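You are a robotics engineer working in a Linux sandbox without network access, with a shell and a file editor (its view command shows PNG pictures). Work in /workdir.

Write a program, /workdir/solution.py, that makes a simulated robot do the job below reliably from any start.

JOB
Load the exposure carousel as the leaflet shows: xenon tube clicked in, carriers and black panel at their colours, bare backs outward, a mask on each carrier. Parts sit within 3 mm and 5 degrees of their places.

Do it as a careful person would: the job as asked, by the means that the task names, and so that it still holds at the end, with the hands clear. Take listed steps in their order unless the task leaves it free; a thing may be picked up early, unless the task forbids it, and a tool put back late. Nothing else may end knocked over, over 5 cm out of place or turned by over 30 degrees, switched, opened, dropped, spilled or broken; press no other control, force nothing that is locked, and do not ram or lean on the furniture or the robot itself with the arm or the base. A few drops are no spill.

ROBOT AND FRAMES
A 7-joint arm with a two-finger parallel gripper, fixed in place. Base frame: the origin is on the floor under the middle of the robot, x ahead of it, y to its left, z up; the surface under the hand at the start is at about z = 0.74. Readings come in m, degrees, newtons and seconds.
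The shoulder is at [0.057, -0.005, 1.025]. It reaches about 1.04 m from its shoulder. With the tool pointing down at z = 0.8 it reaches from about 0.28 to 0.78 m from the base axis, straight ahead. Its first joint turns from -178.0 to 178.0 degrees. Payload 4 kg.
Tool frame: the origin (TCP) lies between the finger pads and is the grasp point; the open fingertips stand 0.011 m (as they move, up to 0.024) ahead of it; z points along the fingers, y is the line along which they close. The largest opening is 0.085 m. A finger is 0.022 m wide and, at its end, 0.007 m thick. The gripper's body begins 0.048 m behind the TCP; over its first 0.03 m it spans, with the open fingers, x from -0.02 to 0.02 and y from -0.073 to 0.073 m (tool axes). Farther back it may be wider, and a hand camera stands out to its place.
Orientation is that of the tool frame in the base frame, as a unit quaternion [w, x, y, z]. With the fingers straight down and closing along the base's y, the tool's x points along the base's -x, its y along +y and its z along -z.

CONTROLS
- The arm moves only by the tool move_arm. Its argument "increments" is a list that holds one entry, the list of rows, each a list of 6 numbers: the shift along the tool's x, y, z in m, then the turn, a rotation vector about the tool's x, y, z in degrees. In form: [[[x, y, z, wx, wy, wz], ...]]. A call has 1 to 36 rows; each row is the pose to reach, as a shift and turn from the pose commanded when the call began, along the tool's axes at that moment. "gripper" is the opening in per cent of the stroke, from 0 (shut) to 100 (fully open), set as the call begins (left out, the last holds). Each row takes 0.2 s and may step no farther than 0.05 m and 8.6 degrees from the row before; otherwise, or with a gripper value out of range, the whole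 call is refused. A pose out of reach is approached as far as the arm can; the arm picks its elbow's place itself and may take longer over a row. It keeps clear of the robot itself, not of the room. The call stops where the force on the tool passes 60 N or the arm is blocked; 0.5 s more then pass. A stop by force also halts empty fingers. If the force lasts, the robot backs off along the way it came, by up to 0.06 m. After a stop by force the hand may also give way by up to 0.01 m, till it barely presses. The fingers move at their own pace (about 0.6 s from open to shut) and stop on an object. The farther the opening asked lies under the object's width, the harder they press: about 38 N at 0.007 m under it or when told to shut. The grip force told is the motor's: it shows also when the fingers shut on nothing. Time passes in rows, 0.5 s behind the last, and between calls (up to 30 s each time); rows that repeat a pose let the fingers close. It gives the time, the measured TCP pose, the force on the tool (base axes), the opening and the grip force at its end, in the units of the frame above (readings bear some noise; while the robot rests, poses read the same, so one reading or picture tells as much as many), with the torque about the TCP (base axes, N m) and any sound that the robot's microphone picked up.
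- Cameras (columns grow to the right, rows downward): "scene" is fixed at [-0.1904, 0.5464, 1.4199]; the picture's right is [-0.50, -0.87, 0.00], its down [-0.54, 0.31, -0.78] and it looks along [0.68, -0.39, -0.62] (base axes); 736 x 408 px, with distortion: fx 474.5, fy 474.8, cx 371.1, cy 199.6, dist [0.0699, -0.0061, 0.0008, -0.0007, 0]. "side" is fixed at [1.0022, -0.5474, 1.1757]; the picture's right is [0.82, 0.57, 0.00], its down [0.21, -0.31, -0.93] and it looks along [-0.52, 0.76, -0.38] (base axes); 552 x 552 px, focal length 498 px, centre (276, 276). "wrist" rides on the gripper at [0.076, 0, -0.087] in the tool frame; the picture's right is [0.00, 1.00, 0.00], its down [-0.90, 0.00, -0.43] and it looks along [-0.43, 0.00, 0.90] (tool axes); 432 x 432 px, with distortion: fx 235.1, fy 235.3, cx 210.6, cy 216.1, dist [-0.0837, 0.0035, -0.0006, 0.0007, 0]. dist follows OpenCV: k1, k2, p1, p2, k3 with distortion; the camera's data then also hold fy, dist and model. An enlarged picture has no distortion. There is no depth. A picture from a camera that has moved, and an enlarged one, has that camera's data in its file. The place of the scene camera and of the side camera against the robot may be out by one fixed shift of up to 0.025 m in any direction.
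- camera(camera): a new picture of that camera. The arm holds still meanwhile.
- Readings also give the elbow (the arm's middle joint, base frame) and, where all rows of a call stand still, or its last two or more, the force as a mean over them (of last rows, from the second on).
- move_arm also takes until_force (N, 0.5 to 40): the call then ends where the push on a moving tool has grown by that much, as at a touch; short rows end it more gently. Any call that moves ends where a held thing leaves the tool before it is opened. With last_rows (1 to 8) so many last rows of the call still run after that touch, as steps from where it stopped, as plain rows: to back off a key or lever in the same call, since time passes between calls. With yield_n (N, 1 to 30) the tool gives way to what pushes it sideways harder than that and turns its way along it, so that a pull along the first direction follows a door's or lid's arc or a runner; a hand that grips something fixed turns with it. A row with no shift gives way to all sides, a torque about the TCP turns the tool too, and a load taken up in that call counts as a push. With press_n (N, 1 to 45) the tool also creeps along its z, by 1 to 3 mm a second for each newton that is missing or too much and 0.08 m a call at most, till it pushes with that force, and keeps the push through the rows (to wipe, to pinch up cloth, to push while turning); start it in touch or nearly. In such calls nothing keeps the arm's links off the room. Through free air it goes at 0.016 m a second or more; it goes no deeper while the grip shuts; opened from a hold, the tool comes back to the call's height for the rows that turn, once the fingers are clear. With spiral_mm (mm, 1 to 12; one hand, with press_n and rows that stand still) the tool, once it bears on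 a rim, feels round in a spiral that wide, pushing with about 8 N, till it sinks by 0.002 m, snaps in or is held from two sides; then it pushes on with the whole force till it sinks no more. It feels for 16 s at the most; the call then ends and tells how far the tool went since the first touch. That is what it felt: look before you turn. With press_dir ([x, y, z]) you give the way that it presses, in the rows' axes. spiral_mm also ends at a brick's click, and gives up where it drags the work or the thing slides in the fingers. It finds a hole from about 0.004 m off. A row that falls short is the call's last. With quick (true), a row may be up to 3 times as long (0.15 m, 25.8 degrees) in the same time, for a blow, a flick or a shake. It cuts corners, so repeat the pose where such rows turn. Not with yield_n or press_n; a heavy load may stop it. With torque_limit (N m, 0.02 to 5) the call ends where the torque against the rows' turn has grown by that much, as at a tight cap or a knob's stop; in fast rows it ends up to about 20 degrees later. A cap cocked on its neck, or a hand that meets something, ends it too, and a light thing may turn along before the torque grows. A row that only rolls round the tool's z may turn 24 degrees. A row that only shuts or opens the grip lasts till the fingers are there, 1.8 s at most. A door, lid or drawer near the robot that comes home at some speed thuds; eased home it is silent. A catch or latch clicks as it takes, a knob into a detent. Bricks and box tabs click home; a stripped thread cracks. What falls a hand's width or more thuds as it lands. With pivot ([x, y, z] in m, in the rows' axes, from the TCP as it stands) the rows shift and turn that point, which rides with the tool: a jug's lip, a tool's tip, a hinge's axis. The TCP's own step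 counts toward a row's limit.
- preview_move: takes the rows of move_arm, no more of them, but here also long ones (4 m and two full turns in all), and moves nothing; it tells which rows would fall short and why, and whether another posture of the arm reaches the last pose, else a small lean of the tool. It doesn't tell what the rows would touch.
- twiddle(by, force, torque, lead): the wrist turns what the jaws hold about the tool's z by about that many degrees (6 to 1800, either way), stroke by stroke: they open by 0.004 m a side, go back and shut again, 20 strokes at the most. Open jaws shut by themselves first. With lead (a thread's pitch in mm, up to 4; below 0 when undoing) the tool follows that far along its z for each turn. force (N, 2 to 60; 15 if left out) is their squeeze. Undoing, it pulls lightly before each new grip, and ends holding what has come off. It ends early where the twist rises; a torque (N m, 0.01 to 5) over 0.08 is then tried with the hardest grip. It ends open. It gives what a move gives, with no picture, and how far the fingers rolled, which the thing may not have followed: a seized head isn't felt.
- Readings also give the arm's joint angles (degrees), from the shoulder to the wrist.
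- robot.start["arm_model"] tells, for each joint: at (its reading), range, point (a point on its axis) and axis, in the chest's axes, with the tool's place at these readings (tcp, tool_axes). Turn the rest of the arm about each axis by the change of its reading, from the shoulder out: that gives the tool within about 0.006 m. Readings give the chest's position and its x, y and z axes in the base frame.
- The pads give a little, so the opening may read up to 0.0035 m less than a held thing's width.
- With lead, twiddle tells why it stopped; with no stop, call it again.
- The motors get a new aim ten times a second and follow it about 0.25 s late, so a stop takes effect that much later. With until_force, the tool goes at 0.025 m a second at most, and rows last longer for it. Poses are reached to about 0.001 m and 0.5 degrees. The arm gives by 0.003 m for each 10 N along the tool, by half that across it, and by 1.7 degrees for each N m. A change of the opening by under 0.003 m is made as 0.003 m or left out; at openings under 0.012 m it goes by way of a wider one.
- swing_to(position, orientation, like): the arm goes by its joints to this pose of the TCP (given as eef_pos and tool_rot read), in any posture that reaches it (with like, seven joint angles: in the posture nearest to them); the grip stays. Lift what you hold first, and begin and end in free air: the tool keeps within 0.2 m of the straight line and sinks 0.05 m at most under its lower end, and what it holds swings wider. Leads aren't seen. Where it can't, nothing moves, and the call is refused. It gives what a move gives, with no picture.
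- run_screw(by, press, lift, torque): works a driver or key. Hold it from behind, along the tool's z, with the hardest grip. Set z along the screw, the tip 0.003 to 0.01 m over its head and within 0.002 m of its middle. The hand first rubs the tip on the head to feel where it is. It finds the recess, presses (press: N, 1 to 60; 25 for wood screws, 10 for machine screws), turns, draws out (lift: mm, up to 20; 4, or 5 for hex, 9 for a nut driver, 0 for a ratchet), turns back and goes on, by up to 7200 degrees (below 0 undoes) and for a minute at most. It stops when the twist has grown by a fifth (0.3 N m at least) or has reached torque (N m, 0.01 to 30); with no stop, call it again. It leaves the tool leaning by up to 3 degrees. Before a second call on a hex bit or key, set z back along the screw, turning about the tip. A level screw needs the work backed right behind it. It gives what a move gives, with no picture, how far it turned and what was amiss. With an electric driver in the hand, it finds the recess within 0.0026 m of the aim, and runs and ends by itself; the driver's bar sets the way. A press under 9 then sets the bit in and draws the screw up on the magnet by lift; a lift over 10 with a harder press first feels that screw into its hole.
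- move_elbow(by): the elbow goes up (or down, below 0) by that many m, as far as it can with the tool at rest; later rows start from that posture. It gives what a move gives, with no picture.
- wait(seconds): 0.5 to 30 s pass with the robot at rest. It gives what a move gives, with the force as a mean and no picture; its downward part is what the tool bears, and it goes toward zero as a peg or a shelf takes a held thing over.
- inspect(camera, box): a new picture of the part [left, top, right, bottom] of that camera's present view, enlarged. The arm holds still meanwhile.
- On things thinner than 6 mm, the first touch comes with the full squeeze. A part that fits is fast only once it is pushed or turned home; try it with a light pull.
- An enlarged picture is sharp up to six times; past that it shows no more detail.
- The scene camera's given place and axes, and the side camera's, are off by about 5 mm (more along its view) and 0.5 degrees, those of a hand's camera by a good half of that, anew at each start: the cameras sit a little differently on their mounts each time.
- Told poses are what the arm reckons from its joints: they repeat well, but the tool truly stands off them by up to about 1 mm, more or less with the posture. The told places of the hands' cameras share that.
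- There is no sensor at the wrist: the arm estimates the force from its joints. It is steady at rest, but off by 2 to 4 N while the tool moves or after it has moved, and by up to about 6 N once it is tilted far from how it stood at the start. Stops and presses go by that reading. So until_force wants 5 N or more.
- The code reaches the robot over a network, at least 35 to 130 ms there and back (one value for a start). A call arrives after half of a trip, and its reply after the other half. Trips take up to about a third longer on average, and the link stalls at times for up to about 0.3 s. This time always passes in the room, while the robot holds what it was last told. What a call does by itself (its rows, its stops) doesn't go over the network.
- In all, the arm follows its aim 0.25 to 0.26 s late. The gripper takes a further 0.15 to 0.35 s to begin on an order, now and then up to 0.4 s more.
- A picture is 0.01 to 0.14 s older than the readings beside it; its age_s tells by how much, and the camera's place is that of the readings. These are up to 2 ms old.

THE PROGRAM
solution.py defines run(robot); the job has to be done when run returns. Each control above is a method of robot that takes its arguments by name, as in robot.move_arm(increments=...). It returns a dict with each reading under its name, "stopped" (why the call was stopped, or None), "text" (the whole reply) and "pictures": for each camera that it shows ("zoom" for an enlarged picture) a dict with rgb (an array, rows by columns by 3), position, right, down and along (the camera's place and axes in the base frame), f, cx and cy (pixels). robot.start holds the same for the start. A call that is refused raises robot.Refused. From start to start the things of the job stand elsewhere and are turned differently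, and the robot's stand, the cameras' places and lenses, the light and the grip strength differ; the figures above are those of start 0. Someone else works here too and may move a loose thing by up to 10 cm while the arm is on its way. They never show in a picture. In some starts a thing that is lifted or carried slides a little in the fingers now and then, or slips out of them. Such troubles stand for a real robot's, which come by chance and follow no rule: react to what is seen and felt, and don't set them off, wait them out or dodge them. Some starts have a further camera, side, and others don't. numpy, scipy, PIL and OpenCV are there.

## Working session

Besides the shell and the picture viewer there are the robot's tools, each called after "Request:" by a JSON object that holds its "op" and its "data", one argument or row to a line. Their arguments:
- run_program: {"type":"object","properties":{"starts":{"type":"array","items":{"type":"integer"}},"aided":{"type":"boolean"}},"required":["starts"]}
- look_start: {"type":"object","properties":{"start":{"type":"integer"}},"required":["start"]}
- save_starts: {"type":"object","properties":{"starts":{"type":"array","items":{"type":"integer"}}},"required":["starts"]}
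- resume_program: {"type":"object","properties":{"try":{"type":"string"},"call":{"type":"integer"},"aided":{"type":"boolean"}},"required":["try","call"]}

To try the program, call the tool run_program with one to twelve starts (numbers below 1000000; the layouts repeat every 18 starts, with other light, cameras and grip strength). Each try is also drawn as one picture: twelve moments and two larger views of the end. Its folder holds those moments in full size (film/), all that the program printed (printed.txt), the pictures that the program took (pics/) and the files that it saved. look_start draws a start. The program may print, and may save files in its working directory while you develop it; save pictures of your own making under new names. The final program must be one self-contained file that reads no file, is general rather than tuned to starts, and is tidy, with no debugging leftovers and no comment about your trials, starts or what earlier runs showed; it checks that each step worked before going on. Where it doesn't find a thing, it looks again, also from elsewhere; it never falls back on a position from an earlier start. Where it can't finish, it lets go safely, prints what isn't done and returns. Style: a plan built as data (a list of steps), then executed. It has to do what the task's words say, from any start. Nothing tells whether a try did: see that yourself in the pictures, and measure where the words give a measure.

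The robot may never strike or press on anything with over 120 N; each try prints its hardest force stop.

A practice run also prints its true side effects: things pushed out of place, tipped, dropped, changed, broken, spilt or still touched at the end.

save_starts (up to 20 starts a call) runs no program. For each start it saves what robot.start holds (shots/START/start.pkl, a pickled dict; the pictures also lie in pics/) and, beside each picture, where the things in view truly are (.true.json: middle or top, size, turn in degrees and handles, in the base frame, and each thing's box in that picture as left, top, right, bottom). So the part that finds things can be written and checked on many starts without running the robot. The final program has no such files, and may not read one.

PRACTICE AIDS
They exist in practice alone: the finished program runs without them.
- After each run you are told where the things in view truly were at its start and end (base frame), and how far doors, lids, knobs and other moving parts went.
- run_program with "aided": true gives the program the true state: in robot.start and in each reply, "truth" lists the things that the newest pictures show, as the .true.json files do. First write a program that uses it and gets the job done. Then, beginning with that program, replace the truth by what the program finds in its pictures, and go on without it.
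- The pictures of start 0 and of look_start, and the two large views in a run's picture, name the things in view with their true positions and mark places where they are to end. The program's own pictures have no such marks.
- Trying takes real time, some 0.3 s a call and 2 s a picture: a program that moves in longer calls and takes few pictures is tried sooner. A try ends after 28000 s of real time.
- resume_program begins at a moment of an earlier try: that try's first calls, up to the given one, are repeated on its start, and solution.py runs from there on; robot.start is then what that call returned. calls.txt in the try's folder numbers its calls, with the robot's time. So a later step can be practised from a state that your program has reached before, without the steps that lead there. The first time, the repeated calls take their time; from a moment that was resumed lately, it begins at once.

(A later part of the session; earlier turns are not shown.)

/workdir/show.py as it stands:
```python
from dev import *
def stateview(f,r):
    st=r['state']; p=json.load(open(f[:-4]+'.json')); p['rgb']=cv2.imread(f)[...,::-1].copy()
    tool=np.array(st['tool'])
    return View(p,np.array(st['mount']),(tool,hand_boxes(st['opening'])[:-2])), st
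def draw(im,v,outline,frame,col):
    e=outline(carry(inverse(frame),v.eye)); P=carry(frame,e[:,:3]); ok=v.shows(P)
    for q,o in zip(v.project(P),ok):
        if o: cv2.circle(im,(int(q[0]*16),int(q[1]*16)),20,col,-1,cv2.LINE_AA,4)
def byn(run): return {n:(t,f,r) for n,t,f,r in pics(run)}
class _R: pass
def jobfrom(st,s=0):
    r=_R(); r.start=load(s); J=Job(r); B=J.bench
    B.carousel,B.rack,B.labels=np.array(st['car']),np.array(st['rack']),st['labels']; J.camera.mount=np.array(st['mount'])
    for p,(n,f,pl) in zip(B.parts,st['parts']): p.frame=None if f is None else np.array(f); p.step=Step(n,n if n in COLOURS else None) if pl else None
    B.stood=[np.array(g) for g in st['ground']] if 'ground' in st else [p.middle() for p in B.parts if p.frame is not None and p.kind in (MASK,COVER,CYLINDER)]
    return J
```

```bash
cd /workdir && sed -n 420,545p src/g_job.py; cat src/b_arm.py
```

```text
            part.frame, part.step = (seat, step) if right else (frame, None)
        return frame is not None

    # -------- the steps

    def let_go(self):
        """Open fingers that press on something, and take the hand up."""
        if self.arm.holding or self.arm.squeeze > 3:
            self.arm.open(self.arm.opening + RELEASE_GAP)
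        self.held = None
        self.arm.rise(TRAVEL_Z)

    def put_back(self, grip):
        """Empty the hand: the held part goes to a stand, or else is lowered onto the bench until it touches."""
        arm, bench, part = self.arm, self.bench, grip.part
        with suppress(Trouble):
            move = bench.best_move([grip], bench.stands(part))
            if move and move.cost - grip.cost < RISK:
                return self.put(move)
        with suppress(Trouble):
            for place in bench.free_places(part, pose((arm.tool @ self.held)[:3, :3]), 360)[:1] if arm.holding else []:
                self.set_in(Move(grip, place, 0.0, 0.0))
        part.lose(arm.tool[:3, 3])
        self.let_go()

    def transfer(self, move, step):
        part = move.grip.part
        part.frame, part.step = part.frame @ move.grip.flip, None
        self.examine(move.grip)
        self.pick(move.grip)
        self.put(move)
        if move.place.final and not self.confirm(part, move.place.frame, step):
            raise Astray("it is not at its seat")

    def make(self, move, step):
        """Make one move. After a mishap the hand is emptied, and the part counts as lost unless it was put down."""
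        arm, dragged = self.arm, isinstance(move, Drag)
        part = move.part if dragged else move.grip.part
        try:
            self.drag(move) if dragged else self.transfer(move, step)
        except Trouble as trouble:
            print(f"The {part.name}: {trouble}; looking again.")
            if arm.holding:
                self.put_back(move.grip)
                self.look_over(move.place.frame[:3, 3])
                return
            spot = part.middle() if self.held is None else arm.tool[:3, 3]
            if isinstance(trouble, Astray):
                self.dismissed.append((part.name, spot))
                spot = spot if part.last is None else part.last
            elif self.held is None:
                self.bench.bumps.append(move.tool if dragged else part.frame @ move.grip.hold)
            part.lose(spot)
            self.let_go()

    def recover(self, step):
        """Search for the step's lost parts, unless one has dropped into its seat; a tube there would still lack its click."""
        lost = self.bench.lost(step.part)
        if lost and (step.part == "tube" or not self.confirm(lost[-1], self.bench.seats(step)[0].frame, step)):
            for part in lost:
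                self.search(part, step)

    def perform(self, step):
        """Bring one part to its seat; after a mishap, look again and go on from what is there."""
        while self.bench.ready(step):
            if step.moves >= TRIES * (step.failures + 1):
                raise Trouble(f"the {step.part} did not get to its seat")
            step.moves += 1
            self.recover(step)
            if self.bench.ready(step):
                self.make(self.bench.next_move(step), step)

    def execute(self, plan):
        """Work through the open steps. One that fails gets another go, with a fresh look, after the others of its kind."""
        bench = self.bench
        while steps := bench.due(plan):
            step = min(steps, key=lambda step: step.failures)
            for part in bench.loose(step.part):
                if step.failures and bench.fallen(part):
                    part.lose(part.middle())
            try:
                self.perform(step)
            except Trouble:
                step.failures += 1
                if step.failures == GOES:
                    raise

    def review(self):
        """Check the carousel once more, and open the steps again that have come undone."""
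        for part in sorted(self.bench.parts, key=lambda part: bearing(part.middle() - self.bench.carousel[:3, 3])):
            if part.kind in (COVER, CARRIER, MASK) and not self.confirm(part, part.frame, part.step):
                part.lose(part.middle())


def make_plan(bench):
    """The leaflet's steps; the slots are filled from the far side toward the rack, which keeps the way clear."""
    def nearness(colour):
        return -length(bench.slot(colour)[:3, 3] - bench.rack[:3, 3])

    return [Step("tube", mouth=SOCKET_TOP),
            Step("cylinder", mouth=RING_TOP),
            Step("cover", seat=CYLINDER.height - COVER_PLUG, mouth=CYLINDER.height),
            *[Step(colour, colour, mouth=SLOT_TOP) for colour in sorted(COLOURS, key=nearness)],
            *[Step("mask", colour, seat=SLOT_TOP, mouth=CARRIER.height) for colour in HUES]]


def run(robot):
    job, plan = Job(robot), []
    try:
        job.find_carousel()
        job.take_stock()
        plan = make_plan(job.bench)
        job.execute(plan)
        job.review()
        job.execute(plan)
        print("The carousel is loaded.")
    except (Trouble, robot.Refused) as trouble:
        left = "; ".join(map(str, job.bench.open_steps(plan)))
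        print(f"Stopped: {trouble}. Not done: {left or 'the loading'}.")
    job.arm.rise(TRAVEL_Z + 0.08)
# ---------------------------------------------------------------- moving

class Arm:
    """Moves the tool to poses in the base frame."""

    def __init__(self, robot):
        self.robot = robot
        model = robot.start["arm_model"]
        joints = np.array(model["point"]) + robot.start["chest position"]
        self.shoulder = np.array([*joints[0, :2], joints[1, 2]])
        self.upper, self.fore = length(joints[3] - joints[1]), length(joints[5] - joints[3])
        self.hand = length(np.array(model["tcp"]) - model["point"][5])
        self.holding = 0.0      # the opening at which the fingers hold a part
        self.sounds = ""
        self.read(robot.start)
        self.aim = self.tool

    def read(self, reply):
        w, x, y, z = reply["tool_rot"]
        self.tool = pose(Rotation.from_quat([x, y, z, w]).as_matrix(), reply["eef_pos"])
        self.opening, self.squeeze, self.push = reply["grip_width"], reply["gripper_force"], reply["wrist_force"][2]
        self.joints, self.elbow = np.array(reply["joint angles"]), np.array(reply["elbow"])
        self.sounds += str(reply.get("heard") or "")
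        self.text = reply["text"].lower()
        if self.holding and (abs(self.opening - self.holding) > 0.004 or "left the tool" in self.text):
            self.holding, self.aim = 0.0, self.tool
            raise Trouble("it slipped out of the fingers")

    def wrist(self, tool):
        return tool[:3, 3] - self.hand * tool[:3, 2] - self.shoulder

    def posture(self, tool):
        """Joint angles for a pose with the elbow straight up, and how far the arm is stretched."""
        wrist = self.wrist(tool)
        span, azimuth = length(wrist), bearing(wrist)
        bend = np.arccos(np.clip((span ** 2 - self.upper ** 2 - self.fore ** 2) / (2 * self.upper * self.fore), -1, 1))
        lean = np.arccos(wrist[2] / span) - np.arctan2(self.fore * np.sin(bend), self.upper + self.fore * np.cos(bend))
        forearm = np.sin(lean + bend) * heading(azimuth) + [0, 0, np.cos(lean + bend)]
        side, hinge = heading(azimuth + 90), unit(np.cross(forearm, tool[:3, 2]))
        roll = np.arctan2(-np.cross(side, hinge) @ forearm, side @ hinge)
        spin = np.arctan2(-hinge @ -tool[:3, 0], -hinge @ tool[:3, 1])
        joints = [azimuth, np.degrees(lean), 0, np.degrees(bend), np.degrees(roll),
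                  angle_between(forearm, tool[:3, 2]), np.degrees(spin)]
        return np.array(joints), span

    def spare(self, tool):
        """How much reach is left at a pose; below zero it is out of easy reach."""
        joints, span = self.posture(tool)
        return min(self.upper + self.fore - 0.008 - span, span - 0.26, (114 - joints[5]) * 0.003)

    def strain(self, tool):
        """A cost that grows as a pose nears the limits of the arm, or the line where its wrist flips over."""
        spare, (azimuth, *_, roll, bend, spin) = self.spare(tool), self.posture(tool)[0]
        fold = bend * (heading(roll)[0] + abs(heading(roll)[1]) / 2)
        if spare < -0.002 or fold < 8:
            return np.inf
        return np.maximum(0.0, [100 * (0.03 - spare), (20 - fold) / 3, (abs(spin) - 120) / 15, (abs(azimuth) - 98) / 2]).sum()

    def lifting(self, tool):
        """A cost that grows as the way up from a pose has to bend toward the shoulder."""
        return 400 * max(0.0, -self.spare(shift(z=max(0.0, TRAVEL_Z - tool[2, 3])) @ tool))

    def run_rows(self, poses, **options):
        """One call through the poses. Tells whether it got to the last one."""
        rows = []
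        for goal in poses:
            step = inverse(self.aim) @ goal
            rows.append([*map(float, step[:3, 3]), *map(float, Rotation.from_matrix(step[:3, :3]).as_rotvec(True))])
        reply = self.robot.move_arm(increments=[rows], **options)
        self.read(reply)
        arrived = not reply["stopped"] and "out of reach" not in self.text
        self.aim = poses[-1] if arrived and "press_n" not in options else self.tool
        return arrived

    def follow(self, poses, step=0.048, **options):
        poses = [row for start, goal in zip([self.aim, *poses], poses) for row in between(start, goal, step)]
        return all(self.run_rows(poses[i:i + 20], **options) for i in range(0, len(poses), 20))

    def line(self, goal, step=0.03, **options):
        """Go straight to a pose that is turned only a little from the present one."""
        return self.follow([goal], step, **options)

    def turning(self, goal):
        """The turn to a pose, the way round that the last joint allows: orientations by share, and its size.

        A slanted hand comes upright on its way through a wide turn.
        """
        start = self.aim
        spun = self.posture(start)[0]
        spun[6] = self.joints[6] + wrap(spun[6] - self.joints[6])
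        wanted = self.posture(goal)[0]
        rough = wanted[6] - spun[6] + wrap(wanted[0] - spun[0])
        yaw = rough + wrap(bearing(goal[:3, 1]) - bearing(start[:3, 1]) - rough)
        rest = Rotation.from_matrix(start[:3, :3].T @ (turn("z", -yaw) @ goal)[:3, :3]).as_rotvec()

        def turned(share):
            tool = turn("z", yaw * share) @ start @ twist(np.r_[0, 0, 0, rest * share])
            righting = np.radians(slant(tool)) * min(1.0, abs(yaw) / 60 * min(share, 1 - share))
            return (twist(np.r_[0, 0, 0, unit(np.cross(tool[:3, 2], -UP)) * righting]) @ tool)[:3, :3]

        return turned, abs(yaw) + np.degrees(length(rest))

    def thread(self, corners, goal):
        """Go from corner to corner with the TCP, turning as goal has it, if the reach allows that."""
        turned, angle = self.turning(goal)
        lengths = np.linalg.norm(np.diff(corners, axis=0), axis=1)
        progress = np.cumsum(np.r_[0, lengths]) / lengths.sum()

        def legs(shares):
            counts = np.ceil(np.maximum(lengths / 0.025, np.diff(shares) * angle / 7.5)).astype(int)
            return [[pose(turned(shares[i] + s * (shares[i + 1] - shares[i])), corners[i] + s * (corners[i + 1] - corners[i]))
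                     for s in np.arange(1, count + 1) / count] for i, count in enumerate(counts) if count]

        def reach(choice):
            return min(0.0, *map(self.spare, sum(choice, [])))

        best = max((legs(progress ** power) for power in (1, 2, 5, 0.5, 0.2)), key=reach)
        return reach(best) > -0.006 and all(self.follow([self.raised(tool, 0) for tool in leg]) for leg in best)

    def sweep(self, goal):
        """Cross free air to a pose."""
        start, (turned, angle) = self.aim, self.turning(goal)
        first, last = self.wrist(start), self.wrist(goal)
        way = length(last - first) + self.hand * np.radians(angle) * max(length(start[:2, 2]), length(goal[:2, 2]))
        count = int(max(1, np.ceil(way / 0.04), np.ceil(angle / 8)))
        poses = []
        for s in np.arange(1, count + 1) / count:
            position = self.shoulder + first + (last - first) * s + self.hand * turned(s)[:, 2]
            position[2] = start[2, 3] + (goal[2, 3] - start[2, 3]) * s
            poses.append(pose(turned(s), position))
        for _ in range(20):
            tight = [i for i, p in enumerate(poses[:-1]) if self.spare(p) < min(0, self.spare(start), self.spare(goal))]
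            for i, j in product(tight, range(count - 1)):
                pull = 0.004 / len(tight) * np.sin(np.pi * (j + 1) / count) / np.sin(np.pi * (i + 1) / count)
                poses[j] = shift(*-pull * heading(bearing(self.wrist(poses[j])))) @ poses[j]
        return self.follow(poses)

    def raised(self, tool, height):
        """The pose lifted to a height, and drawn toward the shoulder as far as the reach asks."""
        lifted = shift(z=max(0.0, height - tool[2, 3])) @ tool
        inward = shift(*-0.003 * heading(bearing(self.wrist(lifted))))
        for _ in range(70):
            if self.spare(lifted) >= -0.002 or length(self.wrist(lifted)) < 0.4:
                break
            lifted = inward @ lifted
        return lifted

    def column(self, tool, height):
        """The way up from a pose to a height: straight, as far as the reach allows."""
        step = 0.015 if self.holding else 0.025
        return [self.raised(tool, z) for z in np.linspace(tool[2, 3], height, int(np.ceil((height - tool[2, 3]) / step)) + 1)]

    def rise(self, height):
        if self.aim[2, 3] < height - 0.002:
            self.follow(self.column(self.aim, height)[1:])

    def swing(self, goal):
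        """Go by the joints into the elbow-up posture at a pose."""
        x, y, z, w = Rotation.from_matrix(goal[:3, :3]).as_quat()
        like = np.clip(self.posture(goal)[0], -170, 170)
        try:
            reply = self.robot.swing_to(position=goal[:3, 3].tolist(), orientation=[float(v) for v in (w, x, y, z)],
                                        like=like.tolist())
        except self.robot.Refused:
            return False
        self.read(reply)
        self.aim = self.tool if reply["stopped"] else goal
        return not reply["stopped"]

    def lift_elbow(self):
        """Bring the elbow back over the line from the shoulder to the wrist, if it has drifted aside."""
        if abs((self.elbow - self.shoulder) @ heading(bearing(self.wrist(self.tool)) + 90)) > 0.08:
            try:
                self.read(self.robot.move_elbow(by=0.2))
            except self.robot.Refused:
                pass

    def travel(self, goal, height=TRAVEL_Z):
        """Go to a pose with the TCP at least that high on the way across, and higher if the hand hangs below its fingertips."""
        height += max(overhang(tool, self.opening) for tool in (self.aim, goal))
        self.rise(height)
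        if not self.holding:
            self.lift_elbow()
        way = self.column(goal, max(height, goal[2, 3]))[::-1]
        flipped = self.joints[5] < 0 or (abs(self.joints[2]) > 110 and not self.holding)
        if flipped or not self.sweep(way[0]):
            self.rise(height + 0.07)
            swung = self.swing(self.raised(goal, height + 0.07))
            if not ((swung or flipped) and self.sweep(way[0])):
                raise Trouble("the arm did not get across")
        self.descend(way[1:])

    def descend(self, poses):
        """Come down through the poses; among the things on the bench, slowly and ready to stop at a touch."""
        if poses and not self.follow(poses, **{"until_force": 15} if poses[-1][2, 3] < TRAVEL_Z - 0.001 else {}):
            raise Trouble("the hand did not get down to its place")

    def settle(self, goal, point=(0, 0, 0), within=0.0004):
        """Nudge the aim until the point that rides with the tool is where the goal has it."""
        for _ in range(4):
            miss = carry(goal, point) - carry(self.tool, point)
            if self.push > 10 or (length(miss[:2]) < within and abs(miss[2]) < 2 * within):
                break
            self.run_rows([shift(*np.clip(0.8 * miss, -0.004, 0.004)) @ self.aim])

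    def open(self, opening):
        """Set the fingers and wait for them."""
        self.holding = 0.0
        self.run_rows([self.aim], gripper=100 * float(np.clip(opening / STROKE, 0, 1)))

    def close_on(self, width):
        """Grip a thing of that width. Tells whether it is there."""
        self.open(width - 0.008)
        self.run_rows([self.aim] * 2)
        if self.squeeze > 8 and abs(self.opening - width) < 0.004:
            self.holding = self.opening
        return self.holding > 0
```

```bash
cd /workdir && cat src/d_parts.py; cat t14.py; cat ed.py
```

```text
# ---------------------------------------------------------------- the parts

def tube_outline(eye):
    return np.vstack([circle(0.0075, 0.112, 28), flanks(eye, 0.008, 0.095, 0.110, 6), flanks(eye, 0.008, 0.001, 0.024, 5),
                      *[near_half(circle(0.0079, z, 20), eye) for z in (0.0, 0.025, 0.094)]])


def cylinder_outline(eye):
    return np.vstack([circle(0.027, 0.125, 48), circle(0.024, 0.125, 48), flanks(eye, 0.027, 0.0, 0.120, 16),
                      near_half(circle(0.027, 0.0, 48), eye)])


def cover_dots():
    return [0.015 * heading(45 * i)[:2] for i in range(8)]


def cover_outline(eye):
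    return np.vstack([circle(0.0274, 0.020, 48)] + [circle(0.003, 0.020, 8, dot) for dot in cover_dots()])


def top_outline(eye):
    """The rim of a carrier's top. An end that is seen from right above blends with what is under it, and is left out."""
    sides = [segment((-0.019, y, 0.12), (0.019, y, 0.12), 14) for y in (-0.0038, 0.0038)]
    return np.vstack(sides + [segment((x, -0.002, 0.12), (x, 0.002, 0.12), 8) for x in (-0.0213, 0.0213) if abs(eye[0] - x) > 0.012])


def carrier_outline(eye):
    head = box_edges(eye, 0.022, 0.0038, 0.12 - HEAD, 0.118, 0.003)
    body = box_edges(eye, 0.0225, 0.004, 0.0, 0.12 - HEAD, 0.004)
    upright = np.abs(body[:, 5]) > 0.5
    return np.vstack([top_outline(eye), head[head[:, 2] < 0.1179], body[upright][::2], body[~upright & (body[:, 2] < 0.05)]])


def mask_outline(eye):
    edges = [box_edges(eye, 0.0251, 0.0066, 0.0, 0.038, 0.003)]
    edges += [rectangle(0.0241, 0.0056, z, 12, 4) for z, facing in ((0.038, eye[2] > 0.038), (0.0, eye[2] < 0)) if facing]
    return np.vstack(edges)


def stencil(samples, first, second, sign):
    """Rows of an edge sample, the normals of two faces, and 1 within a part, -1 just round it or 0 on its edge.

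    A row counts in those views that see just one of its two faces.
    """
    return np.c_[samples, np.tile([*first, *second, sign], (len(samples), 1))]


def prism_stencil(half, corners, low, high, signs=(1, 0, -1), floor=True):
    rows = []
    normals = [heading(360 * i / corners) for i in range(corners + 1)]
    for sign in signs:
        size, bottom, top = np.array([*half, 0]) - sign * 0.002, low + sign * 0.002, high - sign * 0.002
        feet = [(a + b) / (1 + a @ b) * size for a, b in zip(normals, normals[1:])]
        for i, foot in enumerate(feet):
            uprights = segment(foot + bottom * UP, foot + top * UP, 2 + int((high - low) / 0.02))
            rows.append(stencil(uprights, normals[i], normals[i + 1], sign))
            across = segment(feet[i - 1], foot, 1 + int(length(foot - feet[i - 1]) / 0.011), 0.2)
            for z, face in ((top, UP), (bottom, -UP))[:1 + floor]:
                rows.append(stencil(carry_edges(shift(z=z), across), normals[i], face, sign))
    return np.vstack(rows)


def face_stencil(samples, normal, sign):
    return stencil(samples, normal, (0, 0, 0), sign)


def fabric_border(y, inset):
    half, low, high = FABRIC
    border = rectangle(half - inset, (high - low) / 2 - inset, 0, 3, 5)
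    return carry_edges(shift(y=y, z=(low + high) / 2) @ turn("x", 90), border)


def tube_stencil():
    return np.vstack([prism_stencil((0.0077, 0.0077), 8, 0, 0.025), prism_stencil((0.0077, 0.0077), 8, 0.094, 0.112, [0]),
                      *[stencil(segment(0.007 * heading(a + 22.5) + 0.03 * UP, 0.007 * heading(a + 22.5) + 0.09 * UP, 4),
                                heading(a), heading(a + 45), 0) for a in range(0, 360, 45)]])


def cover_stencil():
    blanks = np.vstack([circle(0.007, 0.02, 8), circle(0.015, 0.02, 16)[1::2], circle(0.0225, 0.02, 8)])
    return np.vstack([face_stencil(circle(0.015, 0.02, 8), UP, 1), face_stencil(blanks, UP, -1),
                      prism_stencil((0.0265, 0.0265), 12, COVER_PLUG, 0.02, [0]), face_stencil(circle(0.0217, 0, 24), -UP, 0)])


def carrier_stencil():
    half, front, back = (0.0225, 0.004), (0, -1, 0), (0, 1, 0)
    return np.vstack([HEAD_STENCIL, prism_stencil(half, 4, 0, 0.120 - HEAD, [0]), face_stencil(fabric_border(0.004, 0.004), back, -1),
                      *[face_stencil(fabric_border(-0.004, 0.0024 * sign), front, sign) for sign in (1, 0, -1)]])


def mask_stencil():
    half, rows = np.array([0.0251, 0.0066, 0.019]), [prism_stencil((0.0251, 0.0066), 4, 0, 0.038, (1, -1))]
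    for axis, sense in product(range(3), (1, -1)):
        order = np.roll([0, 1, 2], 2 - axis)
        border = rectangle(*half[order[:2]], sense * half[axis], *(1 + half[order[:2]] // 0.007).astype(int))
        rows.append(face_stencil(carry_edges(pose(np.eye(3)[:, order], (0, 0, 0.019)), border), sense * np.eye(3)[axis], 0))
    return np.vstack(rows)


HEAD_STENCIL = prism_stencil((0.0225, 0.004), 4, 0.120 - HEAD, 0.120, floor=False)


@dataclass(eq=False)
class Kind:
    """The shape of a part, how it is recognised and how it may be held."""
    half: tuple
    height: float
    outline: object
    stencil: np.ndarray
    spots: tuple            # the heights on its axis where it catches the eye
    sure: float             # the score from which a find counts as certain
    holds: tuple            # the heights on its axis where it may be gripped; the first while it stands
    sides: dict             # bearings of the camera, in the part's frame, for a grip, and their costs
    rests: tuple = (0, 90)  # the tilts in which it is looked for all over the bench
    round: bool = False
    reversible: bool = False

    def __post_init__(self):
        self.shell = round_shell(self.half[0], self.height) if self.round else box_shell(*self.half, self.height)
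        self.box = np.array([[(-self.half[0], -self.half[1], 0), (*self.half, self.height)]])
        self.pivot = self.spots[0] * UP
        self.flips = [np.eye(4), shift(z=self.height) @ turn("x", 180)][:1 + self.reversible]

    def pinches(self, upright):
        """Where the fingers may close on it: a frame with its y across the pads, the width there, and a cost."""
        for spot, side in product(self.holds[:1] if upright else self.holds, self.sides):
            yield (standing(spot * UP, side), 2 * self.half[0 if self.round or side % 180 else 1],
                   self.sides[side] + 4 * (spot != self.holds[0]))
        if not upright and self.height < 0.07:
            for side in (90, 270):
                yield shift(z=self.height / 2) @ turn("y", 90) @ turn("z", side), self.height, 8

    def rolled_level(self, frame):
        """A round part's pose spun about its own axis until its x axis is level."""
        return frame @ turn("z", bearing(frame[2]) + 90) if self.round and abs(frame[2, 2]) < 0.9 else frame

    def contour(self, eye):
        """The edges that show from eye, whichever way the part lies."""
        rows = self.stencil[self.stencil[:, 12] == 0]
        facing = [np.sum((eye - rows[:, :3]) * normals, axis=1) > 0 for normals in (rows[:, 6:9], rows[:, 9:12])]
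        return rows[facing[0] != facing[1], :6]


ALL_ROUND = dict.fromkeys(range(0, 360, 30), 0)
TUBE = Kind((0.008, 0.008), 0.112, tube_outline, tube_stencil(), (0.0125, 0.103), 0.56,
            (0.104, 0.012), ALL_ROUND, round=True)
CYLINDER = Kind((0.027, 0.027), 0.125, cylinder_outline, prism_stencil((0.0265, 0.0265), 12, 0, 0.125), (0.0625, 0.025),
                0.50, (0.109, 0.0625), ALL_ROUND, round=True, reversible=True)
COVER = Kind((0.028, 0.028), 0.020, cover_outline, cover_stencil(), (0.020,), 0.72,
             (0.020, 0.013), ALL_ROUND, (0, 180), round=True)
CARRIER = Kind((0.0225, 0.004), 0.120, carrier_outline, carrier_stencil(), (0.113, 0.097, 0.078, 0.060, 0.040), 0.59,
               (0.102, 0.080, 0.060, 0.035, 0.014), {90: 0, 270: 2, 0: 16, 180: 16}, (90,))
MASK = Kind((0.0251, 0.0066), 0.038, mask_outline, mask_stencil(), (0.019,), 0.64,
            (0.028, 0.019), {0: 0, 180: 0, 90: 2, 270: 2}, reversible=True)
KINDS = {"tube": TUBE, "cylinder": CYLINDER, "cover": COVER, "mask": MASK, **dict.fromkeys(COLOURS, CARRIER)}
PAD = 0.010                     # from the spot that is gripped to the fingertips


@dataclass(eq=False)
class Part:
    name: str
    frame: np.ndarray = None    # None while its place is not known
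    last: np.ndarray = None     # where it was when it got lost
    step: object = None         # the step that it has fulfilled

    @property
    def kind(self):
        return KINDS[self.name]

    def middle(self):
        return carry(self.frame, (0, 0, self.kind.height / 2))

    def shell(self):
        return carry(self.frame, self.kind.shell)

    def upright(self):
        return self.frame[2, 2] > 0.995

    def approach(self, tool, opening, height):
        """The tool's pose drawn up, in the plane of the pads, until the hand is that high over the part."""
        way = UP - tool[2, 1] * tool[:3, 1]
        return shift(*way * (self.shell()[:, 2].max() + height - lowest(tool, opening)) / way[2]) @ tool

    def lose(self, spot):
        self.frame, self.last, self.step = None, np.array([*spot[:2], TABLE_Z]), None


def grip_frame(pads, width, tilt):
    """The tool's pose for a pinch."""
    return pads @ pointing_down(0, tilt) @ shift(z=PAD - fingertip(width))


from show import *
COL=dict(red=(0,0,255),orange=(0,140,255),yellow=(0,200,200),green=(0,180,0),blue=(255,0,0),purple=(200,0,160),black=(0,0,0),mask=(200,200,0))
def sim(J,m):
    B=J.bench; p=m.grip.part; p.frame=p.frame@m.grip.flip; A=J.arm; A.aim=p.frame@m.grip.hold; A.joints=A.posture(A.aim)[0]; J.held=inverse(m.grip.hold)
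    tool=shift(z=m.place.mouth+0.025)@m.place.frame@m.grip.hold
    if p.kind is MASK and m.place.final: tool=shift(*-0.05*heading(bearing(tool[:3,0])))@tool
    tool=A.raised(tool,0)
    turned=A.turning(tool)[0]; body=np.vstack([hand_points(m.grip.width),carry(J.held,p.kind.shell)]); body=np.vstack([body@turned(x).T for x in np.linspace(0,1,7)])
    c=B.route(p,body,A.aim[:3,3],tool[:3,3]); foot=(c[::2,2]+body[:,2].min()-.74)*1000
    R=[]; A.run_rows=lambda poses,**o:R.extend(poses) or setattr(A,'aim',poses[-1]) or True
    A.rise(c[0,2]); c[0]=A.aim[:3,3]; ok=A.thread(c,tool); worst=max(A.strain(r) for r in R) if R else 0
    p.frame=m.place.frame
    return c,foot,ok,worst
if __name__=='__main__':
  ims=[]
  for s in (5,6,7,9):
    st=[r for n,t,f,r in pics(f'runs/010_start{s}') if 'examine' in t][0]['state']; st.pop('ground',None); J=jobfrom(st,s); B=J.bench
    o=B.obstacles(); a=np.full((520,520,3),255,np.uint8); ims.append(a); px=lambda p:(int((p[0]-0.03)*600),int((0.73-p[1])*600)); [cv2.circle(a,px(q),0,(150,150,150)) for q in o]; t=time.time()
    for step in make_plan(B):
        m=B.next_move(step); c,foot,ok,w=sim(J,m); m.grip.part.step=step
        print(step.part[:3],'%.0f'%m.cost,foot.round().astype(int).tolist(),'' if ok else 'HIGH','' if w<5 else 'w%.0f'%w,'' if m.place.final else 'STAGE',end=' ')
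        for k in range(0,len(c),2): cv2.line(a,px(c[k]),px(c[k+1]),COL.get(step.part,(255,0,255)),1 if foot[k//2]<80 else 2,cv2.LINE_AA)
    print(round(time.time()-t))
  montage(ims,2,'m1.png')
def edit(path, *pairs):
    s=open(path).read()
    for a,b in pairs:
        assert s.count(a)==1,(path,s.count(a),a[:70])
        s=s.replace(a,b)
    open(path,'w').write(s)
def block(path, first, last, new):
    """replace from the line containing first up to (not including) the line containing last"""
    s=open(path).read(); assert s.count(first)==1,(first,s.count(first))
    i=s.rfind('\n',0,s.index(first))+1; j=s.rfind('\n',0,s.index(last,i+len(first)))+1 if last else len(s)
    open(path,'w').write(s[:i]+new+s[j:])
```

```bash
cd /workdir && cp -r src old/src_ctx11a && timeout 550 python3 t14.py
```

```text
tub 0 [50]    cyl 12 [50, 130]    cov 0 [50, 95, 160]    gre 4 [50, 50, 50, 50, 51]    yel 6 [50, 50, 50, 51]    blu 3 [50, 50, 51]    red 9 [50, 51]    pur 3 [51]    bla 4 [50, 50, 50, 135]    ora 3 [51]    mas 6 [50, 155]    mas 6 [50, 50, 83, 83, 155]    mas 6 [50, 83, 155]    mas 6 [50, 83, 155]    mas 6 [50, 50, 83, 155]    mas 15 [54, 85, 139, 154]    13
tub 0 [50, 50]    cyl 12 [50, 130]    cov 4 [50, 76, 104, 159]    gre 5 [50, 50, 50, 58]    yel 6 [50, 50, 50, 51]    blu 4 [50, 50, 50, 51]    red 9 [50, 50, 57]    pur 3 [51]    bla 4 [50, 50, 51]    ora 3 [51]    mas 6 [50, 83, 155]    mas 6 [50, 83, 155]    mas 6 [50, 155]    mas 8 [50, 83, 155]    mas 12 [52, 57, 151]    mas 13 [51, 73, 89, 144] HIGH   12
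tub 0 [50]    cyl 12 [50, 130]    cov 0 [50, 65, 95, 160]    gre 4 [50, 50, 50, 50, 51]    blu 6 [50, 50, 57]    yel 6 [50, 51]    pur 6 [51]    red 10 [51]    ora 3 [51]    bla 3 [50, 51]    mas 9 [50, 50, 50, 83, 149]    mas 6 [50, 50, 50, 83, 155]    mas 6 [50, 83, 155]    mas 6 [50, 83, 155]    mas 6 [50, 83, 155]    mas 6 [50, 50, 50, 83, 155]    12
tub 0 [50]    cyl 12 [50, 130]    cov 3 [50, 71, 100, 159]    gre 6 [139, 60, 60, 60]    yel 6 [50, 50, 50, 50, 51]    blu 3 [50, 57]    red 11 [50, 50, 51]    pur 3 [51]    bla 5 [50, 50, 51]    ora 7 [50, 58]    mas 6 [50, 50, 155]    mas 6 [50, 50, 50, 83, 155]    mas 6 [50, 50, 83, 155]    mas 6 [50, 155]    mas 9 [50, 59, 154]    mas 9 [52, 52, 52, 85, 151]    14
```

```bash
cd /workdir && cat src/c_eye.py
```

```text
# ---------------------------------------------------------------- seeing

class View:
    """An enlarged picture of the hand camera, with the things known to hide parts of it."""

    def __init__(self, picture, mount, hand):
        self.rgb = np.asarray(picture["rgb"])
        self.image = cv2.GaussianBlur(self.rgb.astype(np.float32), (0, 0), 0.8)
        axes = np.array([picture["right"], picture["down"], picture["along"]]).T
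        self.told = pose(Rotation.from_matrix(axes).as_matrix(), picture["position"])
        self.focal, self.centre = picture["f"], np.array([picture["cx"], picture["cy"]])
        self.hand, self.blockers = hand, [hand]
        self.set_mount(mount)

    def set_mount(self, mount):
        self.camera = self.told @ mount
        self.eye = self.camera[:3, 3]

    def depth(self, points):
        return (points - self.eye) @ self.camera[:3, 2]

    def project(self, points):
        local = (np.asarray(points) - self.eye) @ self.camera[:3, :3]
        return local[..., :2] / np.maximum(local[..., 2:], 1e-3) * self.focal + self.centre

    def on_level(self, pixels, z):
        flat = (np.asarray(pixels, float) - self.centre) / self.focal
        rays = np.concatenate([flat, np.ones_like(flat[..., :1])], axis=-1) @ self.camera[:3, :3].T
        return self.eye + rays * (z - self.eye[2]) / np.minimum(rays[..., 2:], -1e-3)

    def shows(self, points, border=3):
        pixels = self.project(points)
        seen = ((pixels > border) & (pixels < np.array(self.rgb.shape[1::-1]) - 1 - border)).all(axis=-1)
        for frame, boxes in self.blockers:
            seen &= ~hidden_by(frame, boxes, self.eye, points)
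        return seen

    def uncovered(self):
        """Which pixels the hand leaves free."""
        rows, columns = self.rgb.shape[:2]
        pixels = np.stack(np.meshgrid(np.arange(2, columns, 4), np.arange(2, rows, 4)), axis=-1)
        seen = ~hidden_by(*self.hand, self.eye, self.on_level(pixels.reshape(-1, 2), TABLE_Z)).reshape(pixels.shape[:2])
        return cv2.resize(cv2.erode(seen.astype(np.uint8), None), (columns, rows), interpolation=cv2.INTER_NEAREST) > 0

    def sample(self, pixels, image=None):
        image = self.image if image is None else image
        where = [pixels[..., 1], pixels[..., 0]]
        if image.ndim == 2:
            return map_coordinates(image, where, order=1, mode="nearest")
        return np.stack([map_coordinates(image[..., k], where, order=1, mode="nearest") for k in range(3)], axis=-1)

    def balanced(self):
        """The picture in units of the bench's own grey."""
        small = self.image[::4, ::4].reshape(-1, 3)
        plain = small[(np.ptp(small, axis=1) < 0.3 * small.max(axis=1)) & (small.max(axis=1) > 70)]
        return self.image / (np.median(plain, axis=0) if len(plain) > 50 else 170.0)

    @cached_property
    def edge_gaps(self):
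        """For eight directions: how many pixels it is to the nearest edge that runs about that way."""
        level = np.log(self.image + 25)
        slopes = np.stack([cv2.Sobel(level, cv2.CV_32F, *order) for order in ((1, 0), (0, 1))])
        dx, dy = np.take_along_axis(slopes, np.hypot(*slopes).argmax(axis=2)[None, ..., None], axis=3)[..., 0]
        faint = max(0.06, 2.2 * np.median(np.hypot(dx, dy)))
        edges = cv2.Canny(*[(2000 * d).astype(np.int16) for d in (dx, dy)], 2000 * faint, 3600 * faint, L2gradient=True) > 0
        runs = np.arctan2(dx, -dy) * 8 / np.pi
        return np.array([cv2.distanceTransform((~edges | (np.abs((runs - k + 4) % 8 - 4) > 0.9)).astype(np.uint8), cv2.DIST_L2, 3)
                         for k in range(8)])

    def across(self, edges):
        """Each edge sample's pixel, its normal in the picture, and the length of a pixel there."""
        pixels = self.project(edges[:, :3])
        tangents = unit(self.project(edges[:, :3] + 1e-4 * edges[:, 3:]) - pixels)
        return pixels, np.c_[-tangents[:, 1], tangents[:, 0]], self.depth(edges[:, :3]) / self.focal

    def steps(self, pixels, normals, reach, image=None):
        """Brightness steps along the normals: their offsets in pixels and their strengths."""
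        offsets = np.arange(-reach - 2, reach + 2.1, 0.7)
        tangents = np.c_[normals[:, 1], -normals[:, 0]]
        spots = (pixels[:, None, None] + normals[:, None, None] * offsets[:, None, None]
                 + tangents[:, None, None] * np.array([-3.0, -1.5, 0.0, 1.5, 3.0])[:, None])
        profile = self.sample(spots, image).mean(axis=2)
        change = profile[:, 2:] - profile[:, :-2]
        slope = np.abs(change) if change.ndim == 2 else np.linalg.norm(change, axis=2) / np.sqrt(3)
        before, here, after = slope[:, :-2], slope[:, 1:-1], slope[:, 2:]
        exact = offsets[2:-2] + 0.35 * np.clip((before - after) / (before - 2 * here + after - 1e-9), -1, 1)
        return exact, np.where((here >= before) & (here > after), here, 0.0)


class EdgeMatch:
    """Edge samples of a model in some views, the steps found near them, and how they move with the pose."""

    def __init__(self, views, outline, frame, freedom, reach):
        slopes, offsets, weights = [np.zeros((0, len(freedom)))], [np.zeros((0, 12))], [np.zeros((0, 12))]
        for view in views:
            local = outline(carry(inverse(frame), view.eye))
            local = local[view.shows(carry(frame, local[:, :3]))]
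            if not len(local):
                continue
            pixels, normals, size = view.across(carry_edges(frame, local))
            moved = [view.project(carry(frame @ twist(0.01 * way), local[:, :3])) for way in freedom]
            slope = np.stack([np.sum((m - pixels) * normals, axis=1) * size * 100 for m in moved], axis=1)
            where, strength = view.steps(pixels, normals, max(4.0, reach / np.median(size)))
            best = np.argsort(-strength, axis=1)[:, :12]
            strength = np.take_along_axis(strength, best, axis=1)
            slopes.append(slope)
            offsets.append(np.take_along_axis(where, best, axis=1) * size[:, None])
            weights.append(strength ** 2 / (strength ** 2 + 3.5 ** 2) * (0.75 + 0.25 * strength / (strength + 15)))
        self.slopes, self.offsets, self.weights = np.vstack(slopes), np.vstack(offsets), np.vstack(weights)

    def likeliest(self, changes, blur):
        """Of many changes of the pose, the one that puts most samples on a step."""
        ladder = np.arange(-0.03, 0.03, blur / 2)
        table = (self.weights[..., None] * np.exp(-0.5 * ((self.offsets[..., None] - ladder) / blur) ** 2)).max(axis=1)
        rungs = np.clip(np.rint((changes @ self.slopes.T + 0.03) / (blur / 2)).astype(int), 0, len(ladder) - 1)
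        return changes[np.argmax(table[np.arange(len(table)), rungs].sum(axis=1))]

    def nearest(self, change, blur):
        misses = self.offsets - (self.slopes @ change)[:, None]
        weights = self.weights * np.exp(-0.5 * (misses / blur) ** 2)
        rows, best = np.arange(len(misses)), weights.argmax(axis=1)
        return misses[rows, best], weights[rows, best]


def fit_edges(views, outline, frame, search, slack=()):
    """Fit a model's edges to the views.

    search and slack are twists in the model's frame: the first are searched through to their full
    size, the second only give a little. Returns the pose and the share of the edges that were found.
    """
    search = np.array(search, float).reshape(-1, 6)
    freedom = np.vstack([search, np.array(slack, float).reshape(-1, 6)])
    extent = np.abs(EdgeMatch(views, outline, frame, search, 0.0).slopes)
    if len(extent) < 12:
        return frame, 0.0
    extent = np.percentile(extent, 95, axis=0)
    for share in (1.0, 0.25):
        counts = np.clip(np.ceil(share * extent / 0.0004), 1, 13).astype(int)
        changes = np.array(list(product(*[np.linspace(-share, share, 2 * n + 1) for n in counts])))
        match = EdgeMatch(views, outline, frame, search, min(0.025, share * extent.sum() + 0.001))
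        if len(match.slopes) < 12:
            return frame, 0.0
        blur = max(0.0003, 0.7 * (share * extent / counts).max())
        frame = frame @ twist(match.likeliest(changes, blur) @ search)
    stiffness = np.r_[np.full(len(search), 0.0001), np.full(len(freedom) - len(search), 0.0006)] ** 2
    match, change = EdgeMatch(views, outline, frame, freedom, 0.002), np.zeros(len(freedom))
    for blur in (0.0004, 0.0004, 0.0003, 0.0003, 0.0002, 0.0002, 0.0002):
        misses, weights = match.nearest(change, blur)
        weighted = match.slopes.T * weights
        change += np.linalg.solve(weighted @ match.slopes + np.diag(stiffness), weighted @ misses - stiffness * change)
    return frame @ twist(change @ freedom), float(match.nearest(change, 0.0003)[1].sum() / max(12, len(match.slopes)))


def ways(x=0.0, y=0.0, z=0.0, roll=0.0, pitch=0.0, yaw=0.0, about=np.eye(4)):
    """Twists of the given sizes, along and round the axes of the frame about."""
    twists = np.diag([x, y, z, *np.radians([roll, pitch, yaw])])
    shifts, turns = twists[:, :3] @ about[:3, :3].T, twists[:, 3:] @ about[:3, :3].T
    return np.c_[shifts + np.cross(about[:3, 3], turns), turns][twists.any(axis=1)]


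def tint(colours):
    """Colours as points of the hue circle, as far out as they are saturated."""
    r, g, b = np.moveaxis(colours, -1, 0)
    return (r - (g + b) / 2 + 1j * np.sqrt(0.75) * (g - b)) / (colours.max(axis=-1) + 0.15)


def unlikeness(colours):
    """How far each balanced colour is from each of COLOURS."""
    tints = tint(colours)[..., None]
    off = np.abs(np.angle(tints * np.exp(-1j * np.radians(list(HUES.values())))))
    coloured = np.minimum(off / np.radians(45), 1.5) + np.clip(1 - np.abs(tints) / 0.2, 0, 1)
    black = np.clip(np.abs(tints) / 0.2 - 0.4, 0, 1.5) + np.clip(colours.mean(axis=-1, keepdims=True) * 2 - 1.1, 0, 1)
    return np.concatenate([coloured, black], axis=-1)


def name_colours(colours):
    """Give each of seven colours a name of its own; also tells the worst mismatch."""
    costs = unlikeness(np.array(colours))
    rows, columns = linear_sum_assignment(costs)
    return [COLOURS[c] for c in columns], costs[rows, columns].max()


def colour_at(views, points):
    """The median balanced colour of the points in the views that show them, or None."""
    found = [view.sample(view.project(points[view.shows(points)]), view.balanced()) for view in views]
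    found = np.vstack(found)
    return np.median(found, axis=0) if len(found) else None


def slot_frame(index):
    """Where a carrier stands in the carousel's frame, its back outward."""
    return turn("z", index * 360 / 7) @ shift(y=SLOT_RADIUS)


def label_points(index):
    return carry(turn("z", index * 360 / 7), [(x, y, 0) for x in (-0.009, 0, 0.009) for y in (0.096, 0.099)])


def label_edges():
    corners = [(-LABEL_HALF, LABEL_IN + 0.006, 0), (-LABEL_HALF, LABEL_OUT, 0),
               (LABEL_HALF, LABEL_OUT, 0), (LABEL_HALF, LABEL_IN + 0.006, 0)]
    return np.vstack([segment(*corners[i:i + 2], count) for i, count in enumerate((4, 8, 4))])


def carousel_outline(eye):
    mouth = [rectangle(SLOT_HALF[0] - inset, SLOT_HALF[1] - inset, SLOT_TOP, 6, 3) for inset in (0, 0.0025)]
    one = np.vstack([label_edges(), carry_edges(shift(y=SLOT_RADIUS), np.vstack(mouth))])
    return np.vstack([carry_edges(turn("z", i * 360 / 7), one) for i in range(7)]
                     + [circle(SOCKET_RADIUS, SOCKET_TOP - 0.0005, 24)])


def spot_carousel(views, level):
    """The carousel's rough pose from its ring of coloured labels, or None."""
    radius, best, best_cost = 0.098, None, 0.75
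    for view in views:
        tints = tint(view.balanced())
        count, _, stats, middles = cv2.connectedComponentsWithStats((np.abs(tints) > 0.16).astype(np.uint8))
        spots = view.on_level(middles, level)
        areas = stats[:, 4] * (view.depth(spots) / view.focal) ** 2
        spots = spots[(areas > 8e-5) & (areas < 1.2e-3)]
        flat = spots[:, 0] + 1j * spots[:, 1]
        for (a, b), sense in product(combinations(flat, 2), (1, -1)):
            if not 0.072 < abs(a - b) < 0.098:
                continue
            corner = np.exp(sense * 2j * np.pi * np.arange(7) / 7)
            centre = (a * corner[1] - b) / (corner[1] - 1)
            gaps = np.abs(centre + (a - centre) * corner[:, None] - flat)
            hit = gaps.min(axis=1) < 0.02
            if hit.sum() < 4:
                continue
            (centre, spoke), *_ = np.linalg.lstsq(np.c_[np.ones(7), corner][hit], flat[gaps.argmin(axis=1)][hit], rcond=None)
            frame = standing((centre.real, centre.imag, level), np.degrees(np.angle(spoke)) - 90)
            labels = [carry(frame, label_points(i)) for i in range(7)]
            if abs(abs(spoke) - radius) > 0.008 or not view.shows(np.vstack(labels)).all():
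                continue
            cost = np.sort(unlikeness(np.array([colour_at([view], p) for p in labels])).min(axis=0))[-2]
            if cost - 0.05 * hit.sum() < best_cost:
                best, best_cost = frame, cost - 0.05 * hit.sum()
    return best


def calibrate(views, carousel):
    """Fit the carousel's place on the bench and the camera's error on its mount to the labels."""
    edges = np.vstack([carry_edges(turn("z", i * 360 / 7), label_edges()) for i in range(7)])
    darkness = [view.image.min(axis=2) for view in views]
    values = np.zeros(9)
    loose = np.array([0.02, 0.02, 0.1, 0.003, 0.003, 0.006, 0.006, 0.006, 0.006])

    def arrange(values):
        for view in views:
            view.set_mount(twist(values[3:]))
        return carousel @ twist(np.r_[values[:2], 0, 0, 0, values[2]])

    def misses(values, found):
        points = carry(arrange(values), edges[:, :3])
        return np.concatenate([np.sum((view.project(points[ok]) - pixels) * normals, axis=1) * size / 0.0003
                               for view, (ok, pixels, normals, size) in zip(views, found)] + [3 * values / loose])

    for reach in (0.009, 0.006, 0.004, 0.002, 0.0015):
        placed, found = carry_edges(arrange(values), edges), []
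        for view, image in zip(views, darkness):
            pixels, normals, size = view.across(placed)
            where, strength = view.steps(pixels, normals, reach / np.median(size), image)
            ahead = normals[:, None] * 1.5
            spots = pixels[:, None] + normals[:, None] * where[..., None]
            strength *= view.sample(spots - ahead, image) > view.sample(spots + ahead, image)
            best = np.arange(len(pixels)), strength.argmax(axis=1)
            ok = view.shows(placed[:, :3]) & (strength[best] > 12)
            found.append((ok, spots[best][ok], normals[ok], size[ok]))
        values = least_squares(misses, values, args=(found,), loss="cauchy", x_scale=loose).x
    agreed = np.sum(np.abs(misses(values, found)[:-len(values)]) < 2.5) / (len(edges) * len(views))
    return arrange(values), twist(values[3:]), agreed
```

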